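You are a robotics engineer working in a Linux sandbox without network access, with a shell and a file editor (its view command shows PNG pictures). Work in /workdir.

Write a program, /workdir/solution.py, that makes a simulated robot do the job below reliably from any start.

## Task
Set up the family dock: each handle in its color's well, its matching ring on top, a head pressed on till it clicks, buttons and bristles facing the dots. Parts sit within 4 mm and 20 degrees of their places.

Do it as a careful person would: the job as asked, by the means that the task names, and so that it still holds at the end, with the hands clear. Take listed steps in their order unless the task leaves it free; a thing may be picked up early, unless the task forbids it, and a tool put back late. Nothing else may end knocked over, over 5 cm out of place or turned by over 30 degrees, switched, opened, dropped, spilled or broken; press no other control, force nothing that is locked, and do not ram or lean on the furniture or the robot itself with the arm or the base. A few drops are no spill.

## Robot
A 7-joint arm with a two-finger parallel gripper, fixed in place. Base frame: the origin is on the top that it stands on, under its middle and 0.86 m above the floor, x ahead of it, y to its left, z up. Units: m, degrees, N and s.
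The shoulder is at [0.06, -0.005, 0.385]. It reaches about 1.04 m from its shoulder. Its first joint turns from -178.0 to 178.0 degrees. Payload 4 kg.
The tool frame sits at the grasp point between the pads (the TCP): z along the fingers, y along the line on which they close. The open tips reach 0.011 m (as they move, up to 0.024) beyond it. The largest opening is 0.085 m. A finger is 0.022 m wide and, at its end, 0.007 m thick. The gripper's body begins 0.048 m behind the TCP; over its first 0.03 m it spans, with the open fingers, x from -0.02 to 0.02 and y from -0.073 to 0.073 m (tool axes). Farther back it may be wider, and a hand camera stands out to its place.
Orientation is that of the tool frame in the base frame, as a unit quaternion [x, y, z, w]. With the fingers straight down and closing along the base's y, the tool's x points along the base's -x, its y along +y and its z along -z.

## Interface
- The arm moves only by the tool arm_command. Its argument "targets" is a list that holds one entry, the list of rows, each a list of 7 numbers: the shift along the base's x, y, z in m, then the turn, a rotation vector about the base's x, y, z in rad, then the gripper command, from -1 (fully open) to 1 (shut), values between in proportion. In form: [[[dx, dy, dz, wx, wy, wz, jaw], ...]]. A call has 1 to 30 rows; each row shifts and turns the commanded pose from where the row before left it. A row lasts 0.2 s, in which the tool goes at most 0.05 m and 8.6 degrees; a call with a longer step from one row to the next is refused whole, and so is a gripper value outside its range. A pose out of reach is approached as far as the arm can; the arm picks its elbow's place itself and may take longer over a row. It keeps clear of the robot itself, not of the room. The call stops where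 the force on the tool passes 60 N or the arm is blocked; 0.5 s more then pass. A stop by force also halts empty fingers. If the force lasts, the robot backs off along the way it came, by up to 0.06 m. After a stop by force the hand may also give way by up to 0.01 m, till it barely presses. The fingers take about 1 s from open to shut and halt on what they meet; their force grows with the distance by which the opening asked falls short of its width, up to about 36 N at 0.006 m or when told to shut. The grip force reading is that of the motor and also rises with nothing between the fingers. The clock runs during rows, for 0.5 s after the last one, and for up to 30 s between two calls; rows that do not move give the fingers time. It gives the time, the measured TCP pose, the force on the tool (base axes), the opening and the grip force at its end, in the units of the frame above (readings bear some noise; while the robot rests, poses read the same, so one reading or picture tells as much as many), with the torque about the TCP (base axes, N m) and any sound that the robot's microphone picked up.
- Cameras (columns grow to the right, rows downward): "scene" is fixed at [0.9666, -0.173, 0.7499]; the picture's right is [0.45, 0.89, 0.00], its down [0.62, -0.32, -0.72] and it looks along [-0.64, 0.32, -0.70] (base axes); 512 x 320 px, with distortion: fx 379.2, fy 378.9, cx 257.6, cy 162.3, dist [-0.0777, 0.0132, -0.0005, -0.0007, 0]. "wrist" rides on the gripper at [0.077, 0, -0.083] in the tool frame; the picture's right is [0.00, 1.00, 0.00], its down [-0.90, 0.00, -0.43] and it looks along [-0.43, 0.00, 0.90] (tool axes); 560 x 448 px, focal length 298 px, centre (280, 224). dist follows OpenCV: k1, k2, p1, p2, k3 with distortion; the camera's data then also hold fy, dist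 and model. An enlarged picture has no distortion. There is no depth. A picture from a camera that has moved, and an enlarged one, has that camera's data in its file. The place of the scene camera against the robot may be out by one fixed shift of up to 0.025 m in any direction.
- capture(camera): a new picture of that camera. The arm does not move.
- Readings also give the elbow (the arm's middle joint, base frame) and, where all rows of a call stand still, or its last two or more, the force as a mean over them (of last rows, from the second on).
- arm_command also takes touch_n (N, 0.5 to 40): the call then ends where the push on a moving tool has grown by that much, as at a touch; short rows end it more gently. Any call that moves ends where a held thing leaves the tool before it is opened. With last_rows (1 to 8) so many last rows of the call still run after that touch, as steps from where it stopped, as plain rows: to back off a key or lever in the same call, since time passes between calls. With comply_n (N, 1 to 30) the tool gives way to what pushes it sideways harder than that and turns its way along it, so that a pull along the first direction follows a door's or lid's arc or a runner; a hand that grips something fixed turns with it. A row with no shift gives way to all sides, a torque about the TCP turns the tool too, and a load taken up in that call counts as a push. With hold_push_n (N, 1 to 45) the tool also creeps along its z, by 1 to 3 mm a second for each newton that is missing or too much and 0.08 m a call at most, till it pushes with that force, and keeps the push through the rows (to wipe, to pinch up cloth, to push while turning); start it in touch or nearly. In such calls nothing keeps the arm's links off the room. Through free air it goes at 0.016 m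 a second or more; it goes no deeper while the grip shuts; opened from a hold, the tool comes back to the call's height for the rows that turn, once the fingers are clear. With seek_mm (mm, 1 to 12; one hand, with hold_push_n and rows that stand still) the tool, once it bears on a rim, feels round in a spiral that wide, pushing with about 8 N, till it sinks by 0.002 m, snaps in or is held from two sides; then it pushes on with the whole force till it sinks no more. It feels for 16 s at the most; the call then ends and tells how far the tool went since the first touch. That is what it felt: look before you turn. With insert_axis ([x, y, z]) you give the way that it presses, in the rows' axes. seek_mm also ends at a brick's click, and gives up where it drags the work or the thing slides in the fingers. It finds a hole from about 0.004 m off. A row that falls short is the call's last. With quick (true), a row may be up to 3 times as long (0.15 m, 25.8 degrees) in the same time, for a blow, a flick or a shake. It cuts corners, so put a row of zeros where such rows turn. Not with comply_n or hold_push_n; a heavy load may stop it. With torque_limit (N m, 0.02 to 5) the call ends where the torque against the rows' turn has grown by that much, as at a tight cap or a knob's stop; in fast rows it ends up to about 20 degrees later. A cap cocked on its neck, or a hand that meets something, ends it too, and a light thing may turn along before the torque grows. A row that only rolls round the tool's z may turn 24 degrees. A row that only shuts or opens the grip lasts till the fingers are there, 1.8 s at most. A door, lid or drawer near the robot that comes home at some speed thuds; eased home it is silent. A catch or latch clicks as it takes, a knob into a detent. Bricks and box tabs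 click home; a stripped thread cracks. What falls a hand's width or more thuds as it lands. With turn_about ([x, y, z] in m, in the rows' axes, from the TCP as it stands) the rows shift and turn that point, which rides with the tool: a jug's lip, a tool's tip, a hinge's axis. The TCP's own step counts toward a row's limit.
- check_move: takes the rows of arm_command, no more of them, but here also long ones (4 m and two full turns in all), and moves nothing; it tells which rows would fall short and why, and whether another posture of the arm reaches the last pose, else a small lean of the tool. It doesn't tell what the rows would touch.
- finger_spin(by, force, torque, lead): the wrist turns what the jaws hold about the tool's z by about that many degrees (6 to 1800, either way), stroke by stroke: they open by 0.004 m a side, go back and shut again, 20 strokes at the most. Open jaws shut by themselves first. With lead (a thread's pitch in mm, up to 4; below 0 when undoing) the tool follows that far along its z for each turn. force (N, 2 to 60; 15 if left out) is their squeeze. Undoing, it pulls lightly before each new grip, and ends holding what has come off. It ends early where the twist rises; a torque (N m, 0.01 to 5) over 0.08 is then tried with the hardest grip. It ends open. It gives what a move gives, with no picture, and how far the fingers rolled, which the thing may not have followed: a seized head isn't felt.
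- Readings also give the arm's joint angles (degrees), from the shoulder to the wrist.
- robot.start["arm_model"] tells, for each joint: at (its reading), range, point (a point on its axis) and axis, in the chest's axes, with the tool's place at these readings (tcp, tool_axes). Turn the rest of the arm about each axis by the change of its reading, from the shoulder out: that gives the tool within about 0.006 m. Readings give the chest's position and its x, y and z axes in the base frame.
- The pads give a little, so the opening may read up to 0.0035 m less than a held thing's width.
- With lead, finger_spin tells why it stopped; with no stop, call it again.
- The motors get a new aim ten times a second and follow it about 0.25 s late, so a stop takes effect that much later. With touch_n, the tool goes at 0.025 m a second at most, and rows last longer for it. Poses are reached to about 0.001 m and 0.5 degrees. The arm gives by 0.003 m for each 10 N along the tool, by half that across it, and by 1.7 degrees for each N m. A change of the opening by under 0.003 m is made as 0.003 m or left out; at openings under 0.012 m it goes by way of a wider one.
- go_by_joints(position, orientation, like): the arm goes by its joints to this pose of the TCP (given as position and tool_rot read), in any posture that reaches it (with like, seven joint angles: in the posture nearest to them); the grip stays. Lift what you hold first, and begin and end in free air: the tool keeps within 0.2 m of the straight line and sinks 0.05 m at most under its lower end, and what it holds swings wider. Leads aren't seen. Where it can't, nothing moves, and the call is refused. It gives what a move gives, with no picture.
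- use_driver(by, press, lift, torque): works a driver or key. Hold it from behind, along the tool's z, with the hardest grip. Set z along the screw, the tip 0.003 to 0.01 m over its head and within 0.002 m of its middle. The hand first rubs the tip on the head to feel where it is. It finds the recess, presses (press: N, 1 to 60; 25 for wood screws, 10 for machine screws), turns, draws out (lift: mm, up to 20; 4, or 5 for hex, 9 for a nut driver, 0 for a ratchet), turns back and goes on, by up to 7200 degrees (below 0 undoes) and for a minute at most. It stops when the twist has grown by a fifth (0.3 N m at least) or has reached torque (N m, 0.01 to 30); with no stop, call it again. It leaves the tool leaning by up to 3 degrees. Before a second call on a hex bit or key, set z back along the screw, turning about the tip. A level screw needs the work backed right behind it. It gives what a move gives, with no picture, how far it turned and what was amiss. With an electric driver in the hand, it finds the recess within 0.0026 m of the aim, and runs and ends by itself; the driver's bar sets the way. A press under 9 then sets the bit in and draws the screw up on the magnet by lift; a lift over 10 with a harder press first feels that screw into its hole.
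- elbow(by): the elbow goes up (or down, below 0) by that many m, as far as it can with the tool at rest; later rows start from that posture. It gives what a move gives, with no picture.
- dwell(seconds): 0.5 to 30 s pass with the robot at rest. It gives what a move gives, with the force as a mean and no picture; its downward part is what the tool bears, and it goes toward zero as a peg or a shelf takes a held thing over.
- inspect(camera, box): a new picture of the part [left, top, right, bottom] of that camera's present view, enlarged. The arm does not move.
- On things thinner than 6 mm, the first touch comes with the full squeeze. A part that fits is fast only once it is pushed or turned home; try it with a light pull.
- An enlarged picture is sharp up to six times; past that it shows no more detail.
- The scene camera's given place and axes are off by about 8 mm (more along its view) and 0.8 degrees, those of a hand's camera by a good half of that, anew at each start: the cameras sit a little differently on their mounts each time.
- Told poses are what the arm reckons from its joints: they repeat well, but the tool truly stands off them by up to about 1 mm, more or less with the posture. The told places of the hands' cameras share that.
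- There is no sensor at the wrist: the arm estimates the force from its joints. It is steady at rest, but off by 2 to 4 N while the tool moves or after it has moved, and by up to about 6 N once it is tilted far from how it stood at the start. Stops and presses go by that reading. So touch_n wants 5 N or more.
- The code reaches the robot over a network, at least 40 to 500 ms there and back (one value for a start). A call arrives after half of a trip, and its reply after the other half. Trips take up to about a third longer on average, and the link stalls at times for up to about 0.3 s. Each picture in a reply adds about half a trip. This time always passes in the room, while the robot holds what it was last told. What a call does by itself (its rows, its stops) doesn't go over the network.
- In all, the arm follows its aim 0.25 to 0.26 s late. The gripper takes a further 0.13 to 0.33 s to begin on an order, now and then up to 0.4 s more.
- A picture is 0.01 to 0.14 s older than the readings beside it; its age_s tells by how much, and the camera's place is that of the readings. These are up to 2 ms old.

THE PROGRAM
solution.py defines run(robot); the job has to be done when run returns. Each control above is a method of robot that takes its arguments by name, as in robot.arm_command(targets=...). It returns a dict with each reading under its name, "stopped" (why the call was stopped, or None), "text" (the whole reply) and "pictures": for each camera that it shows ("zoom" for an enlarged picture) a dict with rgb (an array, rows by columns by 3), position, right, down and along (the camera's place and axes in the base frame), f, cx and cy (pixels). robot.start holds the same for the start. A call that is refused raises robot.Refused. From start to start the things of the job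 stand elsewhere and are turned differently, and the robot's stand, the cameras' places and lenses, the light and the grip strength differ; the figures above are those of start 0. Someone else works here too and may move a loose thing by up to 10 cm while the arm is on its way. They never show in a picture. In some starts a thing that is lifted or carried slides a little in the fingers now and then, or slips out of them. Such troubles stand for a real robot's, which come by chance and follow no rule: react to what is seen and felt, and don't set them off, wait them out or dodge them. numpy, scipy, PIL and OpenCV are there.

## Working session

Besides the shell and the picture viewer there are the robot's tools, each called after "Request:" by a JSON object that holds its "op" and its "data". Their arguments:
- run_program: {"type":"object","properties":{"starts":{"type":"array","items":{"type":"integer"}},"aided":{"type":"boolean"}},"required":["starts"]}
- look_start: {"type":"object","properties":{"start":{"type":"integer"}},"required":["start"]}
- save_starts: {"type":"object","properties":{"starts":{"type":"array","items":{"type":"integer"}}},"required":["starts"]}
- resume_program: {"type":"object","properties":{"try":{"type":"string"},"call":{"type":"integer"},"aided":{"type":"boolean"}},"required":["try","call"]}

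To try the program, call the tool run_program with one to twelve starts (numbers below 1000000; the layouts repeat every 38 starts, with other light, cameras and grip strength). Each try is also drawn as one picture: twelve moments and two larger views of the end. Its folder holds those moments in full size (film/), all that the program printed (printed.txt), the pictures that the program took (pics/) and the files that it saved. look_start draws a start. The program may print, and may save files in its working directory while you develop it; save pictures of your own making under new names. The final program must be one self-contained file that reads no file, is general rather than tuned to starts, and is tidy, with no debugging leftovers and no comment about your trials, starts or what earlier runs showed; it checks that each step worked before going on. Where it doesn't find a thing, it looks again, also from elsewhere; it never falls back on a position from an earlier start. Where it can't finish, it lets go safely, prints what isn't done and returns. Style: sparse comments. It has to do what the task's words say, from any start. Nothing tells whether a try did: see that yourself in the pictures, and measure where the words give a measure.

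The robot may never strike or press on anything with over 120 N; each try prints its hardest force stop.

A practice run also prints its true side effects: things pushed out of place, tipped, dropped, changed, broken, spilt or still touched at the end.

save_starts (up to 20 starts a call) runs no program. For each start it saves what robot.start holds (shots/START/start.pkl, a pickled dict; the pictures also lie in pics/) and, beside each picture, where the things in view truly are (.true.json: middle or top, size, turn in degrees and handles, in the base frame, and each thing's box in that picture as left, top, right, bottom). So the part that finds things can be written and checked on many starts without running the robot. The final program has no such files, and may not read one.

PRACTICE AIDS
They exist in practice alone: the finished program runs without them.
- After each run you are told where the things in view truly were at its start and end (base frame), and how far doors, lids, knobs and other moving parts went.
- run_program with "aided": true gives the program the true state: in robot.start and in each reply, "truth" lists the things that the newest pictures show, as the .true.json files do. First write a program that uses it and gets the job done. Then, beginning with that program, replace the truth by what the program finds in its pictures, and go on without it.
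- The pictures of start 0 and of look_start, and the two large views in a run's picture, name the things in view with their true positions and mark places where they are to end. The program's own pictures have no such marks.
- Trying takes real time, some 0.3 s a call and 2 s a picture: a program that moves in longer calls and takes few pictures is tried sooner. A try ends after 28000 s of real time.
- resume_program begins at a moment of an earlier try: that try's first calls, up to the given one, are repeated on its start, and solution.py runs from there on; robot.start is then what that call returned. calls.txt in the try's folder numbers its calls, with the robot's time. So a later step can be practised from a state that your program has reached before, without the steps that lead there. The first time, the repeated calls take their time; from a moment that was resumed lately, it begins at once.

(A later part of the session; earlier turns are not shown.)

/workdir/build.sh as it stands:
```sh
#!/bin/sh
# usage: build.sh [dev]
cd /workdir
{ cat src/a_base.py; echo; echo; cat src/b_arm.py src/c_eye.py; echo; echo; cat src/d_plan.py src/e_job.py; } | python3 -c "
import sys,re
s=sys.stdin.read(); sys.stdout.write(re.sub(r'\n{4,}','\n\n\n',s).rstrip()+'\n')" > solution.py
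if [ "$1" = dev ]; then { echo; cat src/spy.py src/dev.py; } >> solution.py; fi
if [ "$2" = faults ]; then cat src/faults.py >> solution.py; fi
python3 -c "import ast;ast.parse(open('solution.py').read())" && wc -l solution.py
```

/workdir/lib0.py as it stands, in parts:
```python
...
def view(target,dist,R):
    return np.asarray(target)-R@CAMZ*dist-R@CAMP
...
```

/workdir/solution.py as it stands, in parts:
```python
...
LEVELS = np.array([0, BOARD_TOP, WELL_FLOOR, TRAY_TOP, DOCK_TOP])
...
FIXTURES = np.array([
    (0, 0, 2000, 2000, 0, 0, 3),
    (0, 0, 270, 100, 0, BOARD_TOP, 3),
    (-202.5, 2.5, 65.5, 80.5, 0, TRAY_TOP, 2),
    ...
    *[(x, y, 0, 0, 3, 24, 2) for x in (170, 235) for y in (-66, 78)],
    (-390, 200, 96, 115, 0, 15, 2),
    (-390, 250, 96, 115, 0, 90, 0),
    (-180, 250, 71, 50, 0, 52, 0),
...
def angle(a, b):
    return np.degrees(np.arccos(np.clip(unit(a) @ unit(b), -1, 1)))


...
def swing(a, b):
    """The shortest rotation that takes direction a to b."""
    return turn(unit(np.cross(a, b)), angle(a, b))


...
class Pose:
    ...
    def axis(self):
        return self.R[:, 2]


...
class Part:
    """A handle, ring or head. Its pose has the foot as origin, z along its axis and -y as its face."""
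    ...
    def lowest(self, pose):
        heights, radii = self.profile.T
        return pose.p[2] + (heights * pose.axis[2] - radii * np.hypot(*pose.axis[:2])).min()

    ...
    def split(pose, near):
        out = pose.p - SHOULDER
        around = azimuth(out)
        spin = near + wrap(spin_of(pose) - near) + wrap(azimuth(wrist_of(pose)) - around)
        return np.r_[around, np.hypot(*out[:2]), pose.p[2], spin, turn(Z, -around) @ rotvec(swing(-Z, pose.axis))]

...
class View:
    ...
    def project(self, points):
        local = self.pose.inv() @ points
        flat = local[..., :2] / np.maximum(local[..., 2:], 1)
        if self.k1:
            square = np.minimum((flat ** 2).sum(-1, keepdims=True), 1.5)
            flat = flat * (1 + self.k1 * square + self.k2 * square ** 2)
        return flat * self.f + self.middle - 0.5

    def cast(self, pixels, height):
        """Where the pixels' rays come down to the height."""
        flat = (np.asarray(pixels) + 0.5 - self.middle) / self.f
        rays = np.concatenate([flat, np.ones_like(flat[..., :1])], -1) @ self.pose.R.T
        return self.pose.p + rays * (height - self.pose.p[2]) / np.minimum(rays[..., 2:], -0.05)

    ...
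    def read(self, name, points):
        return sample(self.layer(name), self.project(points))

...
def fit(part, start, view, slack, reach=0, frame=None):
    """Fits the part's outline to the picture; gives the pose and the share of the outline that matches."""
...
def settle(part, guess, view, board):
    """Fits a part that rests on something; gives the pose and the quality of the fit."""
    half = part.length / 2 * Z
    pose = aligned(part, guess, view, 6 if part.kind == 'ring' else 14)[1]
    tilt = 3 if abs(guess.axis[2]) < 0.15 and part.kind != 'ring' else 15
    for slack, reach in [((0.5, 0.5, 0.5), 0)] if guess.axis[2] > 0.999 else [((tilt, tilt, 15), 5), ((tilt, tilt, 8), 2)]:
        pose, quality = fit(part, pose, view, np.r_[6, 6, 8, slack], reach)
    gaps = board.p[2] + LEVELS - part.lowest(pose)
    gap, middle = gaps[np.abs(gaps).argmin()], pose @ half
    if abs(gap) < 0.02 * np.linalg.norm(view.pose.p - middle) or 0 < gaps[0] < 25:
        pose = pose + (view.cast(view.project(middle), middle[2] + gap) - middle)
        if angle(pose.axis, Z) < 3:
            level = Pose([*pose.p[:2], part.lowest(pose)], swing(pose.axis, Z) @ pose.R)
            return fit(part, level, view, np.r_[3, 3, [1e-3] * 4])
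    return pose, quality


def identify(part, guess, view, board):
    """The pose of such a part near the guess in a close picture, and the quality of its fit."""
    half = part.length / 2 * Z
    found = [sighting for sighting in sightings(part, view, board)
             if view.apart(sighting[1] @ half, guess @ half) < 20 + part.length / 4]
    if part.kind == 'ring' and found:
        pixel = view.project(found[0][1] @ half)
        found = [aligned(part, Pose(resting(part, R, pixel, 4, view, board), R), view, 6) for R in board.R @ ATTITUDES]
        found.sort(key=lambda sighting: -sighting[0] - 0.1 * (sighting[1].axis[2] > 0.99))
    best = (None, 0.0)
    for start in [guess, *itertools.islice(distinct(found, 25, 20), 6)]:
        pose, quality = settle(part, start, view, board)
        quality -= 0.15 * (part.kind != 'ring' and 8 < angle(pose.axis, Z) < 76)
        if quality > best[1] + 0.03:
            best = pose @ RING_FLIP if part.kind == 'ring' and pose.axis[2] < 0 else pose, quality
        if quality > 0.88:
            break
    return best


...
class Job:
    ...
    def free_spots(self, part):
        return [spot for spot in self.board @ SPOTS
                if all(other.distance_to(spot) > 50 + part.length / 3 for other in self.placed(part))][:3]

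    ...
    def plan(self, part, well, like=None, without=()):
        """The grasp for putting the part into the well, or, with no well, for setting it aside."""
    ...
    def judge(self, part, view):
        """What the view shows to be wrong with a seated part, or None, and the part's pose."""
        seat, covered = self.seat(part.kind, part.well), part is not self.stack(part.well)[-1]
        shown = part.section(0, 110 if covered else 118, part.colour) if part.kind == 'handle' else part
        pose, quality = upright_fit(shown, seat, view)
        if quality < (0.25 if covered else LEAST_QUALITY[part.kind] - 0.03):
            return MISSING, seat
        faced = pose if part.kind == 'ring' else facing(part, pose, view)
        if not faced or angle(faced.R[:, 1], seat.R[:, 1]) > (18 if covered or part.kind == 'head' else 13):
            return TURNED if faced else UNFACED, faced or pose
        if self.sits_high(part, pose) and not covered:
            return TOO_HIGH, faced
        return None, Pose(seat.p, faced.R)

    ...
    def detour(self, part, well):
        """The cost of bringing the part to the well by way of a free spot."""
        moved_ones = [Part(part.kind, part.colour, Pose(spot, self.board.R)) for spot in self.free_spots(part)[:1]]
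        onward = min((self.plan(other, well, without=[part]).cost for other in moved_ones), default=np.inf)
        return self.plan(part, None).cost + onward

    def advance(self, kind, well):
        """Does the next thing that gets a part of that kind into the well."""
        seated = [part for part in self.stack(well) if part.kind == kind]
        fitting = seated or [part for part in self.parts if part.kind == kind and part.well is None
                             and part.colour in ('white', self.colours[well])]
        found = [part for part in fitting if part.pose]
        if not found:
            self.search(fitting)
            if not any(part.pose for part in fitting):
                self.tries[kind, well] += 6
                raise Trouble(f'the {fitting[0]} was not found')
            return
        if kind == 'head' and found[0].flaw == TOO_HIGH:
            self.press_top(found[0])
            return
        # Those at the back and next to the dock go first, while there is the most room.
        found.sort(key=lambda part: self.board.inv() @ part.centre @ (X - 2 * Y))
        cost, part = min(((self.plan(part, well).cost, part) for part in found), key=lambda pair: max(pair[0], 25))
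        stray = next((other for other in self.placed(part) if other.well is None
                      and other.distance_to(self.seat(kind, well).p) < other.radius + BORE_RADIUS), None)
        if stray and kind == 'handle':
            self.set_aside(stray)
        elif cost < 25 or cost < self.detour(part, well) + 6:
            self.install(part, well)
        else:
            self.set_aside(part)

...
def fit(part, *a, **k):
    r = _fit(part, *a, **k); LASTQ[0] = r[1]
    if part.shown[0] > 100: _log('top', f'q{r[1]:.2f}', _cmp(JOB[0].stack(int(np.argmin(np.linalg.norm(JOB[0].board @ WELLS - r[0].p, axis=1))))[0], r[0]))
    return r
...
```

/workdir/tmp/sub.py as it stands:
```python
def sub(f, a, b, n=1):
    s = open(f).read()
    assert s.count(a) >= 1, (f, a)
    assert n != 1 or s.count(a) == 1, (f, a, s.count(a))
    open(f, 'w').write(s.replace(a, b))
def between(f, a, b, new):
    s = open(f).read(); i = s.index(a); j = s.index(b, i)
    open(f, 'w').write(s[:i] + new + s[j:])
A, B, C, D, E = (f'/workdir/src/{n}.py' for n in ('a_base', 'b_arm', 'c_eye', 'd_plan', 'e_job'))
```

```bash
cd /workdir; python3 - <<'EOF'
exec(open('/workdir/tmp/sub.py').read())
between(C,"    tilt = 3 if abs(guess.axis[2])","\n\ndef identify",'''    tilt = 3 if abs(guess.axis[2]) < 0.15 and part.kind != 'ring' else 15
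    stages = [((0.5, 0.5, 0.5), 0)] if guess.axis[2] > 0.999 else [((tilt, tilt, 15), 5), ((tilt, tilt, 8), 2)]
    for slack, reach in stages:
        pose, quality = fit(part, pose, view, np.r_[6, 6, 8, slack], reach)
    gaps = board.p[2] + LEVELS - part.lowest(pose)
    gap, middle = gaps[np.abs(gaps).argmin()], pose @ half
    doubt = 0.02 if part.kind == 'ring' or pose.axis[2] > 0.95 else 0.01
    if abs(gap) < doubt * np.linalg.norm(view.pose.p - middle) or 0 < gaps[0] < 25:
        pose = pose + (view.cast(view.project(middle), middle[2] + gap) - middle)
        if angle(pose.axis, Z) < 3:
            level = Pose([*pose.p[:2], part.lowest(pose)], swing(pose.axis, Z) @ pose.R)
            return fit(part, level, view, np.r_[3, 3, [1e-3] * 4])
    return pose, quality
''')
sub(E,"(18 if covered or part.kind == 'head' else 13)","(18 if covered or part.kind == 'head' else 11)")
between(E,"        moved_ones = ","\n    def advance",'''        stand_ins = [Part(part.kind, part.colour, Pose(spot, self.board.R)) for spot in self.free_spots(part)[:1]]
        onward = min((self.plan(other, well, without=[part]).cost for other in stand_ins), default=np.inf)
        return self.plan(part, None).cost + onward
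''')
EOF
./build.sh; awk 'length>120{print FILENAME": "FNR": "length}' solution.py; python3 -m pyflakes solution.py 2>&1 | head; python3 - <<'EOF'
import ast,re
s=open('/workdir/solution.py').read(); t=ast.parse(s)
names=set()
for n in ast.walk(t):
    if isinstance(n,(ast.FunctionDef,ast.ClassDef)): names.add(n.name)
    if isinstance(n,ast.Name) and isinstance(n.ctx,ast.Store): names.add(n.id)
    if isinstance(n,ast.Attribute) and isinstance(n.ctx,ast.Store): names.add(n.attr)
    if isinstance(n,ast.alias): names.add((n.asname or n.name).split('.')[0])
print([n for n in names if len(re.findall(r'\b'+n+r'\b',s))<2])
EOF
grep -n "#" solution.py | grep -v "# ------"
```

```text
1674 solution.py
python3.13: No module named pyflakes
['__matmul__', '__add__', '__str__', 'run']
23:# Outlines of the parts as (height over the foot, radius).
32:# What the hand keeps off, in the board's frame: x, y, half length, half width, rounding, top, slack.
51:# The robot's own plate and post, as boxes in the base frame.
348:        # Far to the left the elbow is next to the robot's post: it swings clear before anything else.
438:                # Glare turns blue into cyan; in the shade, the wood's light reddens purple and pink.
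1050:    if part.kind == 'head' and hold.axis[2] < -0.9:  # the fingers' links leave the bristles only so much play
1124:# Heights over its seat at which a part may first touch, and under which it has gone in; the touch's force.
1128:# Views of the dock as yaw, pitch and distance; places of the camera with yaw and pitch for finding parts.
1169:    # Moving and looking
1306:    # Handling
1414:    # Seating
1533:    # The order of things
1586:        # Those at the back and next to the dock go first, while there is the most room.
```

```bash
cd /workdir; python3 - <<'EOF'
exec(open('/workdir/tmp/sub.py').read())
sub(A,"    (0, 0, 2000, 2000, 0, 0, 3),\n","    (0, 0, 2000, 2000, 0, 0, 3),  # worktop, board, tray, dock and pegs\n")
sub(A,"    (-390, 200, 96, 115, 0, 15, 2),\n","    (-390, 200, 96, 115, 0, 15, 2),  # the appliances round the board, and the wall\n")
EOF
./build.sh; cp solution.py tmp/solution_023.py; cp -r src tmp/src_023
```

```text
1674 solution.py
```

Request:
{"op": "run_program", "data": {"starts": [304,305,306,307,308,309,310,311,312,313,314,315]}}

```text
start 304: the program ran to its end; ended at 592 s after 415 calls; force stops 0; side effects: none; picture: runs/023_start304/film.png
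truly, at the start (base frame, m): pink brush handle middle [0.31, 0.15, 0.084], turned 0.0 degrees; pink marker ring middle [0.689, 0.215, 0.016], turned -45.0 degrees; blue brush handle middle [0.31, 0.245, 0.084], turned 0.0 degrees; blue marker ring middle [0.335, 0.088, 0.01], turned 128.0 degrees; green brush handle middle [0.245, 0.245, 0.084], turned 0.0 degrees; green marker ring middle [0.611, 0.167, 0.016], turned 127.0 degrees; purple brush handle middle [0.245, 0.15, 0.084], turned 0.0 degrees; purple marker ring middle [0.391, 0.089, 0.011], turned 170.0 degrees; new brush head middle [0.65, 0.127, 0.05], turned 0.0 degrees; new brush head middle [0.715, 0.127, 0.05], turned 0.0 degrees; new brush head middle [0.65, 0.271, 0.05], turned 0.0 degrees; new brush head middle [0.715, 0.271, 0.05], turned 0.0 degrees; brush washer plug middle [0.34, 0.626, 0.192], turned 0.0 degrees; battery charger plug middle [0.28, 0.626, 0.192], turned 0.0 degrees; shaker cradle middle [0.452, 0.405, 0.049], turned to -0.0 degrees (shut 0.0, open 8.0); shaker start key middle [0.435, 0.36, 0.035], slid to -0.0 (shut 0.0, open 0.003)
truly, at the end (base frame, m): pink brush handle middle [0.396, 0.235, 0.094], turned 4.0 degrees; pink marker ring middle [0.397, 0.235, 0.144], turned 169.0 degrees; blue brush handle middle [0.452, 0.235, 0.094], turned 5.0 degrees; blue marker ring middle [0.452, 0.235, 0.144], turned 79.0 degrees; green brush handle middle [0.508, 0.235, 0.094], turned 1.0 degrees; green marker ring middle [0.508, 0.235, 0.144], turned 158.0 degrees; purple brush handle middle [0.564, 0.235, 0.094], turned 5.0 degrees; purple marker ring middle [0.565, 0.235, 0.144], turned 29.0 degrees; new brush head middle [0.452, 0.234, 0.186], turned 7.0 degrees; new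 brush head middle [0.396, 0.233, 0.186], turned 6.0 degrees; new brush head middle [0.564, 0.233, 0.186], turned 1.0 degrees; new brush head middle [0.508, 0.234, 0.186], turned 5.0 degrees; family dock middle [0.48, 0.228, 0.028], turned 0.0 degrees; toothbrush parts board middle [0.48, 0.195, 0.015], turned 0.0 degrees; brush washer key middle [0.62, 0.36, 0.038], slid to -0.0 (shut 0.0, open 0.003); shaker start key middle [0.435, 0.36, 0.035], slid to -0.0 (shut 0.0, open 0.003)
truly, parts that move: shaker cradle turns from 0 (shut) to 8 (open) degrees: -0 at the start, -0 to -0 on the way, -0 at the end; shaker start key slides from 0 (shut) to 3 (open) mm: -0 at the start, -0 to -0 on the way, -0 at the end; brush washer key slides from 0 (shut) to 3 (open) mm: -0 at the start, -0 to -0 on the way, -0 at the end; charger switch turns from 0 (shut) to 50 (open) degrees: -0 at the start, -0 to -0 on the way, -0 at the end; nail lamp timer key slides from 0 (shut) to 3 (open) mm: -0 at the start, -0 to -0 on the way, -0 at the end
Trouble: the arm did not arrive (stopped in row 23: the held thing left the tool; the commanded pose is now the measured one)
The dock is set up.

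start 305: the program ran to its end; ended at 645 s after 358 calls; force stops 0; side effects: none; picture: runs/023_start305/film.png
truly, at the start (base frame, m): pink brush handle middle [0.078, 0.361, 0.084], turned 45.0 degrees; pink marker ring middle [0.223, 0.42, 0.011], turned -92.0 degrees; blue brush handle middle [0.011, 0.428, 0.084], turned 45.0 degrees; blue marker ring middle [0.31, 0.646, 0.016], turned -112.0 degrees; green brush handle middle [-0.035, 0.382, 0.084], turned 45.0 degrees; green marker ring middle [0.246, 0.54, 0.016], turned 167.0 degrees; purple brush handle middle [0.032, 0.315, 0.084], turned 45.0 degrees; purple marker ring middle [0.146, 0.629, 0.016], turned 118.0 degrees; new brush head middle [0.334, 0.585, 0.05], turned 45.0 degrees; new brush head middle [0.38, 0.631, 0.05], turned 45.0 degrees; new brush head middle [0.232, 0.687, 0.05], turned 45.0 degrees; new brush head middle [0.278, 0.733, 0.05], turned 45.0 degrees; toothbrush parts board middle [0.166, 0.513, 0.015], turned 45.0 degrees
truly, at the end (base frame, m): pink brush handle middle [0.078, 0.482, 0.094], turned 49.0 degrees; pink marker ring middle [0.079, 0.483, 0.144], turned 47.0 degrees; blue brush handle middle [0.118, 0.522, 0.094], turned 47.0 degrees; blue marker ring middle [0.118, 0.522, 0.144], turned 97.0 degrees; green brush handle middle [0.158, 0.562, 0.094], turned 45.0 degrees; green marker ring middle [0.158, 0.562, 0.144], turned -141.0 degrees; purple brush handle middle [0.198, 0.601, 0.094], turned 45.0 degrees; purple marker ring middle [0.198, 0.602, 0.144], turned -67.0 degrees; new brush head middle [0.12, 0.521, 0.186], turned 49.0 degrees; new brush head middle [0.08, 0.482, 0.186], turned 51.0 degrees; new brush head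 middle [0.199, 0.6, 0.186], turned 44.0 degrees; new brush head middle [0.159, 0.561, 0.186], turned 40.0 degrees; family dock middle [0.143, 0.536, 0.028], turned 45.0 degrees; toothbrush parts board middle [0.166, 0.513, 0.015], turned 45.0 degrees; shaker start key middle [0.018, 0.598, 0.035], slid to -0.0 (shut 0.0, open 0.003); shaker cradle middle [-0.002, 0.641, 0.049], turned to -0.0 degrees (shut 0.0, open 8.0)
truly, parts that move: shaker start key slides from 0 (shut) to 3 (open) mm: -0 at the start, -0 to -0 on the way, -0 at the end; brush washer key slides from 0 (shut) to 3 (open) mm: -0 at the start, -0 to -0 on the way, -0 at the end; shaker cradle turns from 0 (shut) to 8 (open) degrees: -0 at the start, -0 to -0 on the way, -0 at the end; charger switch turns from 0 (shut) to 50 (open) degrees: -0 at the start, -0 to -0 on the way, -0 at the end
The dock is set up.

start 306: the program ran to its end; ended at 569 s after 328 calls; force stops 0; side effects: none; picture: runs/023_start306/film.png
truly, at the start (base frame, m): pink brush handle middle [0.26, 0.2, 0.084], turned 0.0 degrees; pink marker ring middle [0.68, 0.252, 0.016], turned 70.0 degrees; blue brush handle middle [0.26, 0.295, 0.084], turned 0.0 degrees; blue marker ring middle [0.268, 0.357, 0.004], turned -30.0 degrees; green brush handle middle [0.195, 0.295, 0.084], turned 0.0 degrees; green marker ring middle [0.484, 0.356, 0.004], turned -110.0 degrees; purple brush handle middle [0.195, 0.2, 0.084], turned 0.0 degrees; purple marker ring middle [0.164, 0.359, 0.004], turned 124.0 degrees; new brush head middle [0.6, 0.177, 0.05], turned 0.0 degrees; new brush head middle [0.665, 0.178, 0.05], turned 0.0 degrees; new brush head middle [0.6, 0.321, 0.05], turned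 0.0 degrees; new brush head middle [0.665, 0.322, 0.05], turned 0.0 degrees; family dock middle [0.43, 0.278, 0.028], turned 0.0 degrees; toothbrush parts board middle [0.43, 0.245, 0.015], turned 0.0 degrees; brush washer key middle [0.57, 0.41, 0.038], slid to -0.0 (shut 0.0, open 0.003)
truly, at the end (base frame, m): pink brush handle middle [0.347, 0.286, 0.094], turned 6.0 degrees; pink marker ring middle [0.347, 0.287, 0.144], turned -108.0 degrees; blue brush handle middle [0.402, 0.286, 0.094], turned 2.0 degrees; blue marker ring middle [0.403, 0.286, 0.144], turned -160.0 degrees; green brush handle middle [0.459, 0.286, 0.094], turned 1.0 degrees; green marker ring middle [0.459, 0.286, 0.144], turned 114.0 degrees; purple brush handle middle [0.514, 0.285, 0.094], turned 2.0 degrees; purple marker ring middle [0.514, 0.286, 0.144], turned -24.0 degrees; new brush head middle [0.403, 0.284, 0.186], turned 7.0 degrees; new brush head middle [0.347, 0.284, 0.186], turned 6.0 degrees; new brush head middle [0.514, 0.284, 0.186], turned 1.0 degrees; new brush head middle [0.459, 0.284, 0.186], turned 5.0 degrees; family dock middle [0.43, 0.278, 0.028], turned 0.0 degrees; toothbrush parts board middle [0.43, 0.245, 0.015], turned 0.0 degrees; shaker start key middle [0.385, 0.41, 0.035], slid to -0.0 (shut 0.0, open 0.003); shaker cradle middle [0.402, 0.455, 0.049], turned to -0.0 degrees (shut 0.0, open 8.0)
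truly, parts that move: brush washer key slides from 0 (shut) to 3 (open) mm: -0 at the start, -0 to -0 on the way, -0 at the end; shaker start key slides from 0 (shut) to 3 (open) mm: -0 at the start, -0 to -0 on the way, -0 at the end; shaker cradle turns from 0 (shut) to 8 (open) degrees: -0 at the start, -0 to -0 on the way, -0 at the end; charger switch turns from 0 (shut) to 50 (open) degrees: -0 at the start, -0 to -0 on the way, -0 at the end
The dock is set up.

start 307: the program ran to its end; ended at 465 s after 325 calls; force stops 0; side effects: none; picture: runs/023_start307/film.png
truly, at the start (base frame, m): pink brush handle middle [0.31, 0.2, 0.084], turned 0.0 degrees; pink marker ring middle [0.645, 0.236, 0.016], turned 121.0 degrees; blue brush handle middle [0.31, 0.295, 0.084], turned 0.0 degrees; blue marker ring middle [0.397, 0.165, 0.016], turned 162.0 degrees; green brush handle middle [0.245, 0.295, 0.084], turned 0.0 degrees; green marker ring middle [0.591, 0.166, 0.016], turned -16.0 degrees; purple brush handle middle [0.245, 0.2, 0.084], turned 0.0 degrees; purple marker ring middle [0.354, 0.191, 0.016], turned 10.0 degrees; new brush head middle [0.65, 0.178, 0.05], turned 0.0 degrees; new brush head middle [0.715, 0.178, 0.05], turned 0.0 degrees; new brush head middle [0.65, 0.322, 0.05], turned 0.0 degrees; new brush head middle [0.715, 0.322, 0.05], turned 0.0 degrees; family dock middle [0.48, 0.278, 0.028], turned 0.0 degrees; toothbrush parts board middle [0.48, 0.245, 0.015], turned 0.0 degrees
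truly, at the end (base frame, m): pink brush handle middle [0.397, 0.286, 0.094], turned 4.0 degrees; pink marker ring middle [0.397, 0.286, 0.144], turned 124.0 degrees; blue brush handle middle [0.452, 0.285, 0.094], turned 6.0 degrees; blue marker ring middle [0.452, 0.285, 0.144], turned -135.0 degrees; green brush handle middle [0.509, 0.286, 0.094], turned 2.0 degrees; green marker ring middle [0.509, 0.286, 0.144], turned 151.0 degrees; purple brush handle middle [0.564, 0.286, 0.094], turned 2.0 degrees; purple marker ring middle [0.564, 0.287, 0.144], turned 140.0 degrees; new brush head middle [0.452, 0.283, 0.186], turned 6.0 degrees; new brush head middle [0.397, 0.284, 0.186], turned 7.0 degrees; new brush head middle [0.564, 0.284, 0.186], turned 1.0 degrees; new brush head middle [0.509, 0.284, 0.186], turned -3.0 degrees; family dock middle [0.48, 0.278, 0.028], turned 0.0 degrees; toothbrush parts board middle [0.48, 0.245, 0.015], turned 0.0 degrees; brush washer key middle [0.62, 0.41, 0.038], slid to -0.0 (shut 0.0, open 0.003); shaker start key middle [0.435, 0.41, 0.035], slid to -0.0 (shut 0.0, open 0.003)
truly, parts that move: shaker start key slides from 0 (shut) to 3 (open) mm: -0 at the start, -0 to -0 on the way, -0 at the end; shaker cradle turns from 0 (shut) to 8 (open) degrees: -0 at the start, -0 to -0 on the way, -0 at the end; charger switch turns from 0 (shut) to 50 (open) degrees: -0 at the start, -0 to -0 on the way, -0 at the end; nail lamp timer key slides from 0 (shut) to 3 (open) mm: -0 at the start, -0 to -0 on the way, -0 at the end; brush washer key slides from 0 (shut) to 3 (open) mm: -0 at the start, -0 to -0 on the way, -0 at the end
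The dock is set up.

start 308: the program ran to its end; ended at 410 s after 315 calls; force stops 0; side effects: none; picture: runs/023_start308/film.png
truly, at the start (base frame, m): pink brush handle middle [0.36, 0.15, 0.084], turned 0.0 degrees; pink marker ring middle [0.678, 0.184, 0.016], turned -113.0 degrees; blue brush handle middle [0.36, 0.245, 0.084], turned 0.0 degrees; blue marker ring middle [0.454, 0.075, 0.004], turned -116.0 degrees; green brush handle middle [0.295, 0.245, 0.084], turned 0.0 degrees; green marker ring middle [0.812, 0.09, 0.004], turned -124.0 degrees; purple brush handle middle [0.295, 0.15, 0.084], turned 0.0 degrees; purple marker ring middle [0.316, 0.071, 0.004], turned -7.0 degrees; new brush head middle [0.7, 0.127, 0.05], turned 0.0 degrees; new brush head middle [0.765, 0.127, 0.05], turned 0.0 degrees; new brush head middle [0.7, 0.271, 0.05], turned 0.0 degrees; new brush head middle [0.765, 0.271, 0.05], turned 0.0 degrees; shaker cradle middle [0.502, 0.405, 0.049], turned to -0.0 degrees (shut 0.0, open 8.0); shaker start key middle [0.485, 0.36, 0.035], slid to -0.0 (shut 0.0, open 0.003); brush washer plug middle [0.39, 0.626, 0.192], turned 0.0 degrees; rechargeable battery middle [0.546, 0.436, 0.058], turned 90.0 degrees
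truly, at the end (base frame, m): pink brush handle middle [0.447, 0.236, 0.094], turned 0.0 degrees; pink marker ring middle [0.448, 0.236, 0.144], turned -112.0 degrees; blue brush handle middle [0.503, 0.235, 0.094], turned -1.0 degrees; blue marker ring middle [0.503, 0.236, 0.144], turned 114.0 degrees; green brush handle middle [0.559, 0.235, 0.094], turned -1.0 degrees; green marker ring middle [0.559, 0.235, 0.144], turned -158.0 degrees; purple brush handle middle [0.615, 0.236, 0.094], turned 4.0 degrees; purple marker ring middle [0.615, 0.236, 0.144], turned -141.0 degrees; new brush head middle [0.503, 0.234, 0.186], turned 8.0 degrees; new brush head middle [0.447, 0.234, 0.186], turned 4.0 degrees; new brush head middle [0.615, 0.234, 0.186], turned 1.0 degrees; new brush head middle [0.559, 0.233, 0.186], turned -2.0 degrees; family dock middle [0.53, 0.228, 0.028], turned 0.0 degrees; toothbrush parts board middle [0.53, 0.195, 0.015], turned 0.0 degrees; brush washer key middle [0.67, 0.36, 0.038], slid to -0.0 (shut 0.0, open 0.003); shaker start key middle [0.485, 0.36, 0.035], slid to -0.0 (shut 0.0, open 0.003)
truly, parts that move: shaker cradle turns from 0 (shut) to 8 (open) degrees: -0 at the start, -0 to -0 on the way, -0 at the end; shaker start key slides from 0 (shut) to 3 (open) mm: -0 at the start, -0 to -0 on the way, -0 at the end; brush washer key slides from 0 (shut) to 3 (open) mm: -0 at the start, -0 to -0 on the way, -0 at the end; charger switch turns from 0 (shut) to 50 (open) degrees: -0 at the start, -0 to -0 on the way, -0 at the end; nail lamp timer key slides from 0 (shut) to 3 (open) mm: -0 at the start, -0 to -0 on the way, -0 at the end
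The dock is set up.

start 309: the program ran to its end; ended at 457 s after 332 calls; force stops 0; side effects: none; picture: runs/023_start309/film.png
truly, at the start (base frame, m): pink brush handle middle [0.078, 0.361, 0.084], turned 45.0 degrees; pink marker ring middle [0.029, 0.538, 0.004], turned 65.0 degrees; blue brush handle middle [0.011, 0.428, 0.084], turned 45.0 degrees; blue marker ring middle [0.326, 0.658, 0.016], turned 127.0 degrees; green brush handle middle [-0.035, 0.382, 0.084], turned 45.0 degrees; green marker ring middle [0.154, 0.412, 0.016], turned 28.0 degrees; purple brush handle middle [0.032, 0.315, 0.084], turned 45.0 degrees; purple marker ring middle [0.283, 0.626, 0.016], turned 64.0 degrees; new brush head middle [0.334, 0.585, 0.05], turned 45.0 degrees; new brush head middle [0.38, 0.631, 0.05], turned 45.0 degrees; new brush head middle [0.232, 0.687, 0.05], turned 45.0 degrees; new brush head middle [0.278, 0.733, 0.05], turned 45.0 degrees
truly, at the end (base frame, m): pink brush handle middle [0.078, 0.482, 0.094], turned 48.0 degrees; pink marker ring middle [0.079, 0.482, 0.144], turned -64.0 degrees; blue brush handle middle [0.118, 0.522, 0.094], turned 49.0 degrees; blue marker ring middle [0.118, 0.523, 0.144], turned -6.0 degrees; green brush handle middle [0.157, 0.561, 0.094], turned 46.0 degrees; green marker ring middle [0.158, 0.562, 0.144], turned 71.0 degrees; purple brush handle middle [0.197, 0.601, 0.094], turned 50.0 degrees; purple marker ring middle [0.197, 0.602, 0.144], turned 80.0 degrees; new brush head middle [0.119, 0.521, 0.186], turned 52.0 degrees; new brush head middle [0.08, 0.481, 0.186], turned 52.0 degrees; new brush head middle [0.198, 0.6, 0.186], turned 45.0 degrees; new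 brush head middle [0.159, 0.56, 0.186], turned 45.0 degrees; family dock middle [0.143, 0.536, 0.028], turned 45.0 degrees; toothbrush parts board middle [0.166, 0.513, 0.015], turned 45.0 degrees; brush washer key middle [0.148, 0.728, 0.038], slid to -0.0 (shut 0.0, open 0.003); shaker start key middle [0.018, 0.598, 0.035], slid to -0.0 (shut 0.0, open 0.003)
truly, parts that move: shaker start key slides from 0 (shut) to 3 (open) mm: -0 at the start, -0 to -0 on the way, -0 at the end; shaker cradle turns from 0 (shut) to 8 (open) degrees: -0 at the start, -0 to -0 on the way, -0 at the end; nail lamp timer key slides from 0 (shut) to 3 (open) mm: -0 at the start, -0 to -0 on the way, -0 at the end; brush washer key slides from 0 (shut) to 3 (open) mm: -0 at the start, -0 to -0 on the way, -0 at the end
The dock is set up.

start 310: the program ran to its end; ended at 569 s after 400 calls; force stops 0; side effects: none; picture: runs/023_start310/film.png
truly, at the start (base frame, m): pink brush handle middle [0.31, 0.2, 0.084], turned 0.0 degrees; pink marker ring middle [0.54, 0.14, 0.012], turned 31.0 degrees; blue brush handle middle [0.31, 0.295, 0.084], turned 0.0 degrees; blue marker ring middle [0.767, 0.31, 0.004], turned 170.0 degrees; green brush handle middle [0.245, 0.295, 0.084], turned 0.0 degrees; green marker ring middle [0.492, 0.134, 0.004], turned 150.0 degrees; purple brush handle middle [0.245, 0.2, 0.084], turned 0.0 degrees; purple marker ring middle [0.471, 0.195, 0.016], turned -19.0 degrees; new brush head middle [0.65, 0.178, 0.05], turned 0.0 degrees; new brush head middle [0.715, 0.178, 0.05], turned 0.0 degrees; new brush head middle [0.65, 0.322, 0.05], turned 0.0 degrees; new brush head middle [0.715, 0.322, 0.05], turned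 0.0 degrees
truly, at the end (base frame, m): pink brush handle middle [0.397, 0.285, 0.094], turned -2.0 degrees; pink marker ring middle [0.397, 0.286, 0.144], turned 21.0 degrees; blue brush handle middle [0.452, 0.286, 0.094], turned 7.0 degrees; blue marker ring middle [0.453, 0.286, 0.144], turned 109.0 degrees; green brush handle middle [0.508, 0.286, 0.094], turned 4.0 degrees; green marker ring middle [0.509, 0.286, 0.144], turned 15.0 degrees; purple brush handle middle [0.565, 0.286, 0.094], turned 2.0 degrees; purple marker ring middle [0.565, 0.287, 0.144], turned 94.0 degrees; new brush head middle [0.452, 0.284, 0.186], turned 8.0 degrees; new brush head middle [0.397, 0.284, 0.186], turned 8.0 degrees; new brush head middle [0.565, 0.285, 0.186], turned 1.0 degrees; new brush head middle [0.508, 0.284, 0.186], turned -4.0 degrees; family dock middle [0.48, 0.278, 0.028], turned 0.0 degrees; toothbrush parts board middle [0.48, 0.245, 0.015], turned 0.0 degrees; brush washer key middle [0.62, 0.41, 0.038], slid to -0.0 (shut 0.0, open 0.003); shaker start key middle [0.435, 0.41, 0.035], slid to -0.0 (shut 0.0, open 0.003)
truly, parts that move: shaker cradle turns from 0 (shut) to 8 (open) degrees: -0 at the start, -0 to -0 on the way, -0 at the end; shaker start key slides from 0 (shut) to 3 (open) mm: -0 at the start, -0 to -0 on the way, -0 at the end; brush washer key slides from 0 (shut) to 3 (open) mm: -0 at the start, -0 to -0 on the way, -0 at the end; charger switch turns from 0 (shut) to 50 (open) degrees: -0 at the start, -0 to -0 on the way, -0 at the end; flosser switch turns from 0 (shut) to 50 (open) degrees: -0 at the start, -0 to -0 on the way, -0 at the end
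Trouble: the purple ring does not sit right in the fingers
Trouble: the arm did not arrive (stopped in row 10: the held thing left the tool; the commanded pose is now the measured one)
The dock is set up.

start 311: the program ran to its end; ended at 573 s after 350 calls; force stops 0; side effects: none; picture: runs/023_start311/film.png
truly, at the start (base frame, m): pink brush handle middle [0.31, 0.2, 0.084], turned 0.0 degrees; pink marker ring middle [0.7, 0.25, 0.016], turned 1.0 degrees; blue brush handle middle [0.31, 0.295, 0.084], turned 0.0 degrees; blue marker ring middle [0.507, 0.215, 0.016], turned -130.0 degrees; green brush handle middle [0.245, 0.295, 0.084], turned 0.0 degrees; green marker ring middle [0.372, 0.183, 0.016], turned 82.0 degrees; purple brush handle middle [0.245, 0.2, 0.084], turned 0.0 degrees; new brush head middle [0.65, 0.178, 0.05], turned 0.0 degrees; new brush head middle [0.715, 0.178, 0.05], turned 0.0 degrees; new brush head middle [0.65, 0.322, 0.05], turned 0.0 degrees; new brush head middle [0.715, 0.322, 0.05], turned 0.0 degrees; family dock middle [0.48, 0.278, 0.028], turned 0.0 degrees; toothbrush parts board middle [0.48, 0.245, 0.015], turned 0.0 degrees
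truly, at the end (base frame, m): pink brush handle middle [0.395, 0.285, 0.094], turned -1.0 degrees; pink marker ring middle [0.396, 0.285, 0.144], turned -149.0 degrees; blue brush handle middle [0.452, 0.285, 0.094], turned 0.0 degrees; blue marker ring middle [0.452, 0.286, 0.144], turned -100.0 degrees; green brush handle middle [0.508, 0.285, 0.094], turned 3.0 degrees; green marker ring middle [0.508, 0.286, 0.144], turned -128.0 degrees; purple brush handle middle [0.563, 0.284, 0.094], turned 4.0 degrees; purple marker ring middle [0.564, 0.285, 0.144], turned -107.0 degrees; new brush head middle [0.452, 0.284, 0.186], turned 5.0 degrees; new brush head middle [0.396, 0.283, 0.186], turned 4.0 degrees; new brush head middle [0.563, 0.283, 0.186], turned 0.0 degrees; new brush head middle [0.508, 0.284, 0.186], turned -10.0 degrees; family dock middle [0.48, 0.278, 0.028], turned 0.0 degrees; toothbrush parts board middle [0.48, 0.245, 0.015], turned 0.0 degrees; brush washer key middle [0.62, 0.41, 0.038], slid to -0.0 (shut 0.0, open 0.003); shaker start key middle [0.435, 0.41, 0.035], slid to -0.0 (shut 0.0, open 0.003)
truly, parts that move: shaker start key slides from 0 (shut) to 3 (open) mm: -0 at the start, -0 to -0 on the way, -0 at the end; shaker cradle turns from 0 (shut) to 8 (open) degrees: -0 at the start, -0 to -0 on the way, -0 at the end; brush washer key slides from 0 (shut) to 3 (open) mm: -0 at the start, -0 to -0 on the way, -0 at the end; charger switch turns from 0 (shut) to 50 (open) degrees: -0 at the start, -0 to -0 on the way, -0 at the end; nail lamp timer key slides from 0 (shut) to 3 (open) mm: -0 at the start, -0 to -0 on the way, -0 at the end
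The dock is set up.

start 312: the program ran to its end; ended at 518 s after 324 calls; force stops 0; side effects: none; picture: runs/023_start312/film.png
truly, at the start (base frame, m): pink brush handle middle [0.31, 0.2, 0.084], turned 0.0 degrees; pink marker ring middle [0.457, 0.217, 0.016], turned -149.0 degrees; blue brush handle middle [0.31, 0.295, 0.084], turned 0.0 degrees; blue marker ring middle [0.322, 0.34, 0.016], turned -61.0 degrees; green brush handle middle [0.245, 0.295, 0.084], turned 0.0 degrees; green marker ring middle [0.478, 0.358, 0.004], turned 19.0 degrees; purple brush handle middle [0.245, 0.2, 0.084], turned 0.0 degrees; purple marker ring middle [0.359, 0.217, 0.016], turned 60.0 degrees; new brush head middle [0.65, 0.178, 0.05], turned 0.0 degrees; new brush head middle [0.715, 0.178, 0.05], turned 0.0 degrees; new brush head middle [0.65, 0.322, 0.05], turned 0.0 degrees; new brush head middle [0.715, 0.322, 0.05], turned 0.0 degrees; family dock middle [0.48, 0.278, 0.028], turned 0.0 degrees; toothbrush parts board middle [0.48, 0.245, 0.015], turned 0.0 degrees; shaker start key middle [0.435, 0.41, 0.035], slid to -0.0 (shut 0.0, open 0.003); shaker cradle middle [0.452, 0.455, 0.049], turned to -0.0 degrees (shut 0.0, open 8.0)
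truly, at the end (base frame, m): pink brush handle middle [0.396, 0.285, 0.094], turned 2.0 degrees; pink marker ring middle [0.397, 0.285, 0.144], turned -105.0 degrees; blue brush handle middle [0.452, 0.286, 0.094], turned 9.0 degrees; blue marker ring middle [0.452, 0.286, 0.144], turned 163.0 degrees; green brush handle middle [0.509, 0.286, 0.094], turned 1.0 degrees; green marker ring middle [0.509, 0.286, 0.144], turned -110.0 degrees; purple brush handle middle [0.563, 0.285, 0.094], turned 8.0 degrees; purple marker ring middle [0.564, 0.285, 0.144], turned -158.0 degrees; new brush head middle [0.452, 0.284, 0.186], turned 6.0 degrees; new brush head middle [0.397, 0.283, 0.186], turned 7.0 degrees; new brush head middle [0.563, 0.283, 0.186], turned 1.0 degrees; new brush head middle [0.509, 0.284, 0.186], turned -5.0 degrees; family dock middle [0.48, 0.278, 0.028], turned 0.0 degrees; toothbrush parts board middle [0.48, 0.245, 0.015], turned 0.0 degrees; brush washer key middle [0.62, 0.41, 0.038], slid to -0.0 (shut 0.0, open 0.003); shaker start key middle [0.435, 0.41, 0.035], slid to -0.0 (shut 0.0, open 0.003)
truly, parts that move: shaker start key slides from 0 (shut) to 3 (open) mm: -0 at the start, -0 to -0 on the way, -0 at the end; shaker cradle turns from 0 (shut) to 8 (open) degrees: -0 at the start, -0 to -0 on the way, -0 at the end; brush washer key slides from 0 (shut) to 3 (open) mm: -0 at the start, -0 to -0 on the way, -0 at the end; charger switch turns from 0 (shut) to 50 (open) degrees: -0 at the start, -0 to -0 on the way, -0 at the end
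The dock is set up.

start 313: the program ran to its end; ended at 500 s after 338 calls; force stops 0; side effects: none; picture: runs/023_start313/film.png
truly, at the start (base frame, m): pink brush handle middle [0.113, 0.325, 0.084], turned 45.0 degrees; pink marker ring middle [0.123, 0.244, 0.01], turned 55.0 degrees; blue brush handle middle [0.046, 0.392, 0.084], turned 45.0 degrees; blue marker ring middle [0.399, 0.686, 0.004], turned -65.0 degrees; green brush handle middle [0.0, 0.346, 0.084], turned 45.0 degrees; green marker ring middle [-0.002, 0.435, 0.004], turned 6.0 degrees; purple brush handle middle [0.067, 0.279, 0.084], turned 45.0 degrees; purple marker ring middle [0.356, 0.506, 0.016], turned 80.0 degrees; new brush head middle [0.37, 0.55, 0.05], turned 45.0 degrees; new brush head middle [0.416, 0.596, 0.05], turned 45.0 degrees; new brush head middle [0.268, 0.651, 0.05], turned 45.0 degrees; new brush head middle [0.314, 0.697, 0.05], turned 45.0 degrees; family dock middle [0.178, 0.501, 0.028], turned 45.0 degrees; shaker start key middle [0.053, 0.562, 0.035], slid to -0.0 (shut 0.0, open 0.003); toothbrush parts board middle [0.202, 0.477, 0.015], turned 45.0 degrees; shaker cradle middle [0.033, 0.606, 0.049], turned to -0.0 degrees (shut 0.0, open 8.0)
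truly, at the end (base frame, m): pink brush handle middle [0.114, 0.447, 0.094], turned 49.0 degrees; pink marker ring middle [0.114, 0.447, 0.144], turned 90.0 degrees; blue brush handle middle [0.153, 0.487, 0.094], turned 47.0 degrees; blue marker ring middle [0.153, 0.488, 0.144], turned -92.0 degrees; green brush handle middle [0.193, 0.526, 0.094], turned 47.0 degrees; green marker ring middle [0.193, 0.527, 0.144], turned -126.0 degrees; purple brush handle middle [0.233, 0.566, 0.094], turned 49.0 degrees; purple marker ring middle [0.233, 0.567, 0.144], turned 169.0 degrees; new brush head middle [0.155, 0.486, 0.186], turned 53.0 degrees; new brush head middle [0.115, 0.446, 0.186], turned 50.0 degrees; new brush head middle [0.234, 0.565, 0.186], turned 45.0 degrees; new brush head middle [0.194, 0.525, 0.186], turned 39.0 degrees; family dock middle [0.178, 0.501, 0.028], turned 45.0 degrees; toothbrush parts board middle [0.202, 0.477, 0.015], turned 45.0 degrees; shaker start key middle [0.053, 0.562, 0.035], slid to -0.0 (shut 0.0, open 0.003); shaker cradle middle [0.033, 0.606, 0.049], turned to -0.0 degrees (shut 0.0, open 8.0)
truly, parts that move: shaker start key slides from 0 (shut) to 3 (open) mm: -0 at the start, -0 to -0 on the way, -0 at the end; shaker cradle turns from 0 (shut) to 8 (open) degrees: -0 at the start, -0 to -0 on the way, -0 at the end; brush washer key slides from 0 (shut) to 3 (open) mm: -0 at the start, -0 to -0 on the way, -0 at the end; nail lamp timer key slides from 0 (shut) to 3 (open) mm: -0 at the start, -0 to -0 on the way, -0 at the end; flosser switch turns from 0 (shut) to 50 (open) degrees: -0 at the start, -0 to -0 on the way, -0 at the end
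The dock is set up.

start 314: the program ran to its end; ended at 434 s after 330 calls; force stops 0; side effects: none; picture: runs/023_start314/film.png
truly, at the start (base frame, m): pink brush handle middle [0.113, 0.325, 0.084], turned 45.0 degrees; pink marker ring middle [0.03, 0.472, 0.004], turned -68.0 degrees; blue brush handle middle [0.046, 0.392, 0.084], turned 45.0 degrees; blue marker ring middle [0.296, 0.527, 0.016], turned 180.0 degrees; green brush handle middle [0.0, 0.346, 0.084], turned 45.0 degrees; green marker ring middle [0.226, 0.381, 0.016], turned 74.0 degrees; purple brush handle middle [0.067, 0.279, 0.084], turned 45.0 degrees; purple marker ring middle [0.135, 0.551, 0.016], turned 125.0 degrees; new brush head middle [0.37, 0.55, 0.05], turned 45.0 degrees; new brush head middle [0.416, 0.596, 0.05], turned 45.0 degrees; new brush head middle [0.268, 0.651, 0.05], turned 45.0 degrees; new brush head middle [0.314, 0.697, 0.05], turned 45.0 degrees; battery charger plug middle [-0.245, 0.641, 0.192], turned 45.0 degrees; nail lamp timer key middle [-0.238, 0.325, 0.086], slid to -0.0 (shut 0.0, open 0.003); brush washer plug middle [-0.203, 0.683, 0.192], turned 45.0 degrees; charger switch middle [-0.109, 0.477, 0.027], turned to -0.0 degrees (shut 0.0, open 50.0)
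truly, at the end (base frame, m): pink brush handle middle [0.114, 0.447, 0.094], turned 48.0 degrees; pink marker ring middle [0.115, 0.448, 0.144], turned 158.0 degrees; blue brush handle middle [0.154, 0.486, 0.094], turned 48.0 degrees; blue marker ring middle [0.154, 0.487, 0.144], turned -150.0 degrees; green brush handle middle [0.193, 0.526, 0.094], turned 43.0 degrees; green marker ring middle [0.193, 0.526, 0.144], turned 14.0 degrees; purple brush handle middle [0.233, 0.565, 0.094], turned 47.0 degrees; purple marker ring middle [0.233, 0.566, 0.144], turned 9.0 degrees; new brush head middle [0.155, 0.485, 0.186], turned 52.0 degrees; new brush head middle [0.116, 0.446, 0.186], turned 52.0 degrees; new brush head middle [0.234, 0.564, 0.186], turned 45.0 degrees; new brush head middle [0.194, 0.525, 0.186], turned 39.0 degrees; family dock middle [0.178, 0.501, 0.028], turned 45.0 degrees; toothbrush parts board middle [0.202, 0.477, 0.015], turned 45.0 degrees; shaker cradle middle [0.033, 0.606, 0.049], turned to -0.0 degrees (shut 0.0, open 8.0); brush washer key middle [0.184, 0.693, 0.038], slid to -0.0 (shut 0.0, open 0.003)
truly, parts that move: nail lamp timer key slides from 0 (shut) to 3 (open) mm: -0 at the start, -0 to -0 on the way, -0 at the end; charger switch turns from 0 (shut) to 50 (open) degrees: -0 at the start, -0 to -0 on the way, -0 at the end; shaker start key slides from 0 (shut) to 3 (open) mm: -0 at the start, -0 to -0 on the way, -0 at the end; shaker cradle turns from 0 (shut) to 8 (open) degrees: -0 at the start, -0 to -0 on the way, -0 at the end; brush washer key slides from 0 (shut) to 3 (open) mm: -0 at the start, -0 to -0 on the way, -0 at the end
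Trouble: the arm did not arrive (stopped in row 10: the arm was blocked (arm near the robot's body); the commanded pose is now the measured one)
The dock is set up.

start 315: the program ran to its end; ended at 479 s after 349 calls; force stops 0; side effects: none; picture: runs/023_start315/film.png
truly, at the start (base frame, m): pink brush handle middle [0.36, 0.15, 0.084], turned 0.0 degrees; pink marker ring middle [0.78, 0.174, 0.016], turned -19.0 degrees; blue brush handle middle [0.36, 0.245, 0.084], turned 0.0 degrees; blue marker ring middle [0.711, 0.227, 0.016], turned 56.0 degrees; green brush handle middle [0.295, 0.245, 0.084], turned 0.0 degrees; green marker ring middle [0.312, 0.089, 0.011], turned -128.0 degrees; purple brush handle middle [0.295, 0.15, 0.084], turned 0.0 degrees; purple marker ring middle [0.643, 0.082, 0.004], turned 23.0 degrees; new brush head middle [0.7, 0.128, 0.05], turned 0.0 degrees; new brush head middle [0.765, 0.128, 0.05], turned 0.0 degrees; new brush head middle [0.7, 0.272, 0.05], turned 0.0 degrees; new brush head middle [0.765, 0.272, 0.05], turned 0.0 degrees; toothbrush parts board middle [0.53, 0.195, 0.015], turned 0.0 degrees; family dock middle [0.53, 0.228, 0.028], turned 0.0 degrees
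truly, at the end (base frame, m): pink brush handle middle [0.446, 0.235, 0.094], turned 3.0 degrees; pink marker ring middle [0.446, 0.234, 0.144], turned -120.0 degrees; blue brush handle middle [0.502, 0.236, 0.094], turned 5.0 degrees; blue marker ring middle [0.503, 0.236, 0.144], turned -71.0 degrees; green brush handle middle [0.558, 0.235, 0.094], turned 5.0 degrees; green marker ring middle [0.559, 0.235, 0.144], turned -66.0 degrees; purple brush handle middle [0.614, 0.236, 0.094], turned 5.0 degrees; purple marker ring middle [0.614, 0.236, 0.144], turned -108.0 degrees; new brush head middle [0.502, 0.234, 0.186], turned 7.0 degrees; new brush head middle [0.446, 0.233, 0.186], turned 7.0 degrees; new brush head middle [0.614, 0.234, 0.186], turned 1.0 degrees; new brush head middle [0.558, 0.233, 0.186], turned -6.0 degrees; family dock middle [0.53, 0.228, 0.028], turned 0.0 degrees; toothbrush parts board middle [0.53, 0.195, 0.015], turned 0.0 degrees; shaker start key middle [0.485, 0.36, 0.035], slid to -0.0 (shut 0.0, open 0.003); shaker cradle middle [0.502, 0.405, 0.049], turned to -0.0 degrees (shut 0.0, open 8.0)
truly, parts that move: shaker start key slides from 0 (shut) to 3 (open) mm: -0 at the start, -0 to -0 on the way, -0 at the end; shaker cradle turns from 0 (shut) to 8 (open) degrees: -0 at the start, -0 to -0 on the way, -0 at the end; charger switch turns from 0 (shut) to 50 (open) degrees: -0 at the start, -0 to -0 on the way, -0 at the end; nail lamp timer key slides from 0 (shut) to 3 (open) mm: -0 at the start, -0 to -0 on the way, -0 at the end; brush washer key slides from 0 (shut) to 3 (open) mm: -0 at the start, -0 to -0 on the way, -0 at the end
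The dock is set up.
```

```bash
cd /workdir; cmp solution.py tmp/solution_023.py && echo same; ls runs/023_start314; cat runs/023_start314/printed.txt; grep -v -E "arm_command$|inspect$|capture$|check_move$" runs/023_start314/calls.txt | head; grep -l "near the robot" runs/*/log.txt runs/*/printed.txt 2>/dev/null
```

```text
same
calls.txt
film
film.png
pics
printed.txt
solution.py
Trouble: the arm did not arrive (stopped in row 10: the arm was blocked (arm near the robot's body); the commanded pose is now the measured one)
The dock is set up.
runs/018_start18/log.txt
runs/018_start18/printed.txt
runs/023_start314/printed.txt
```

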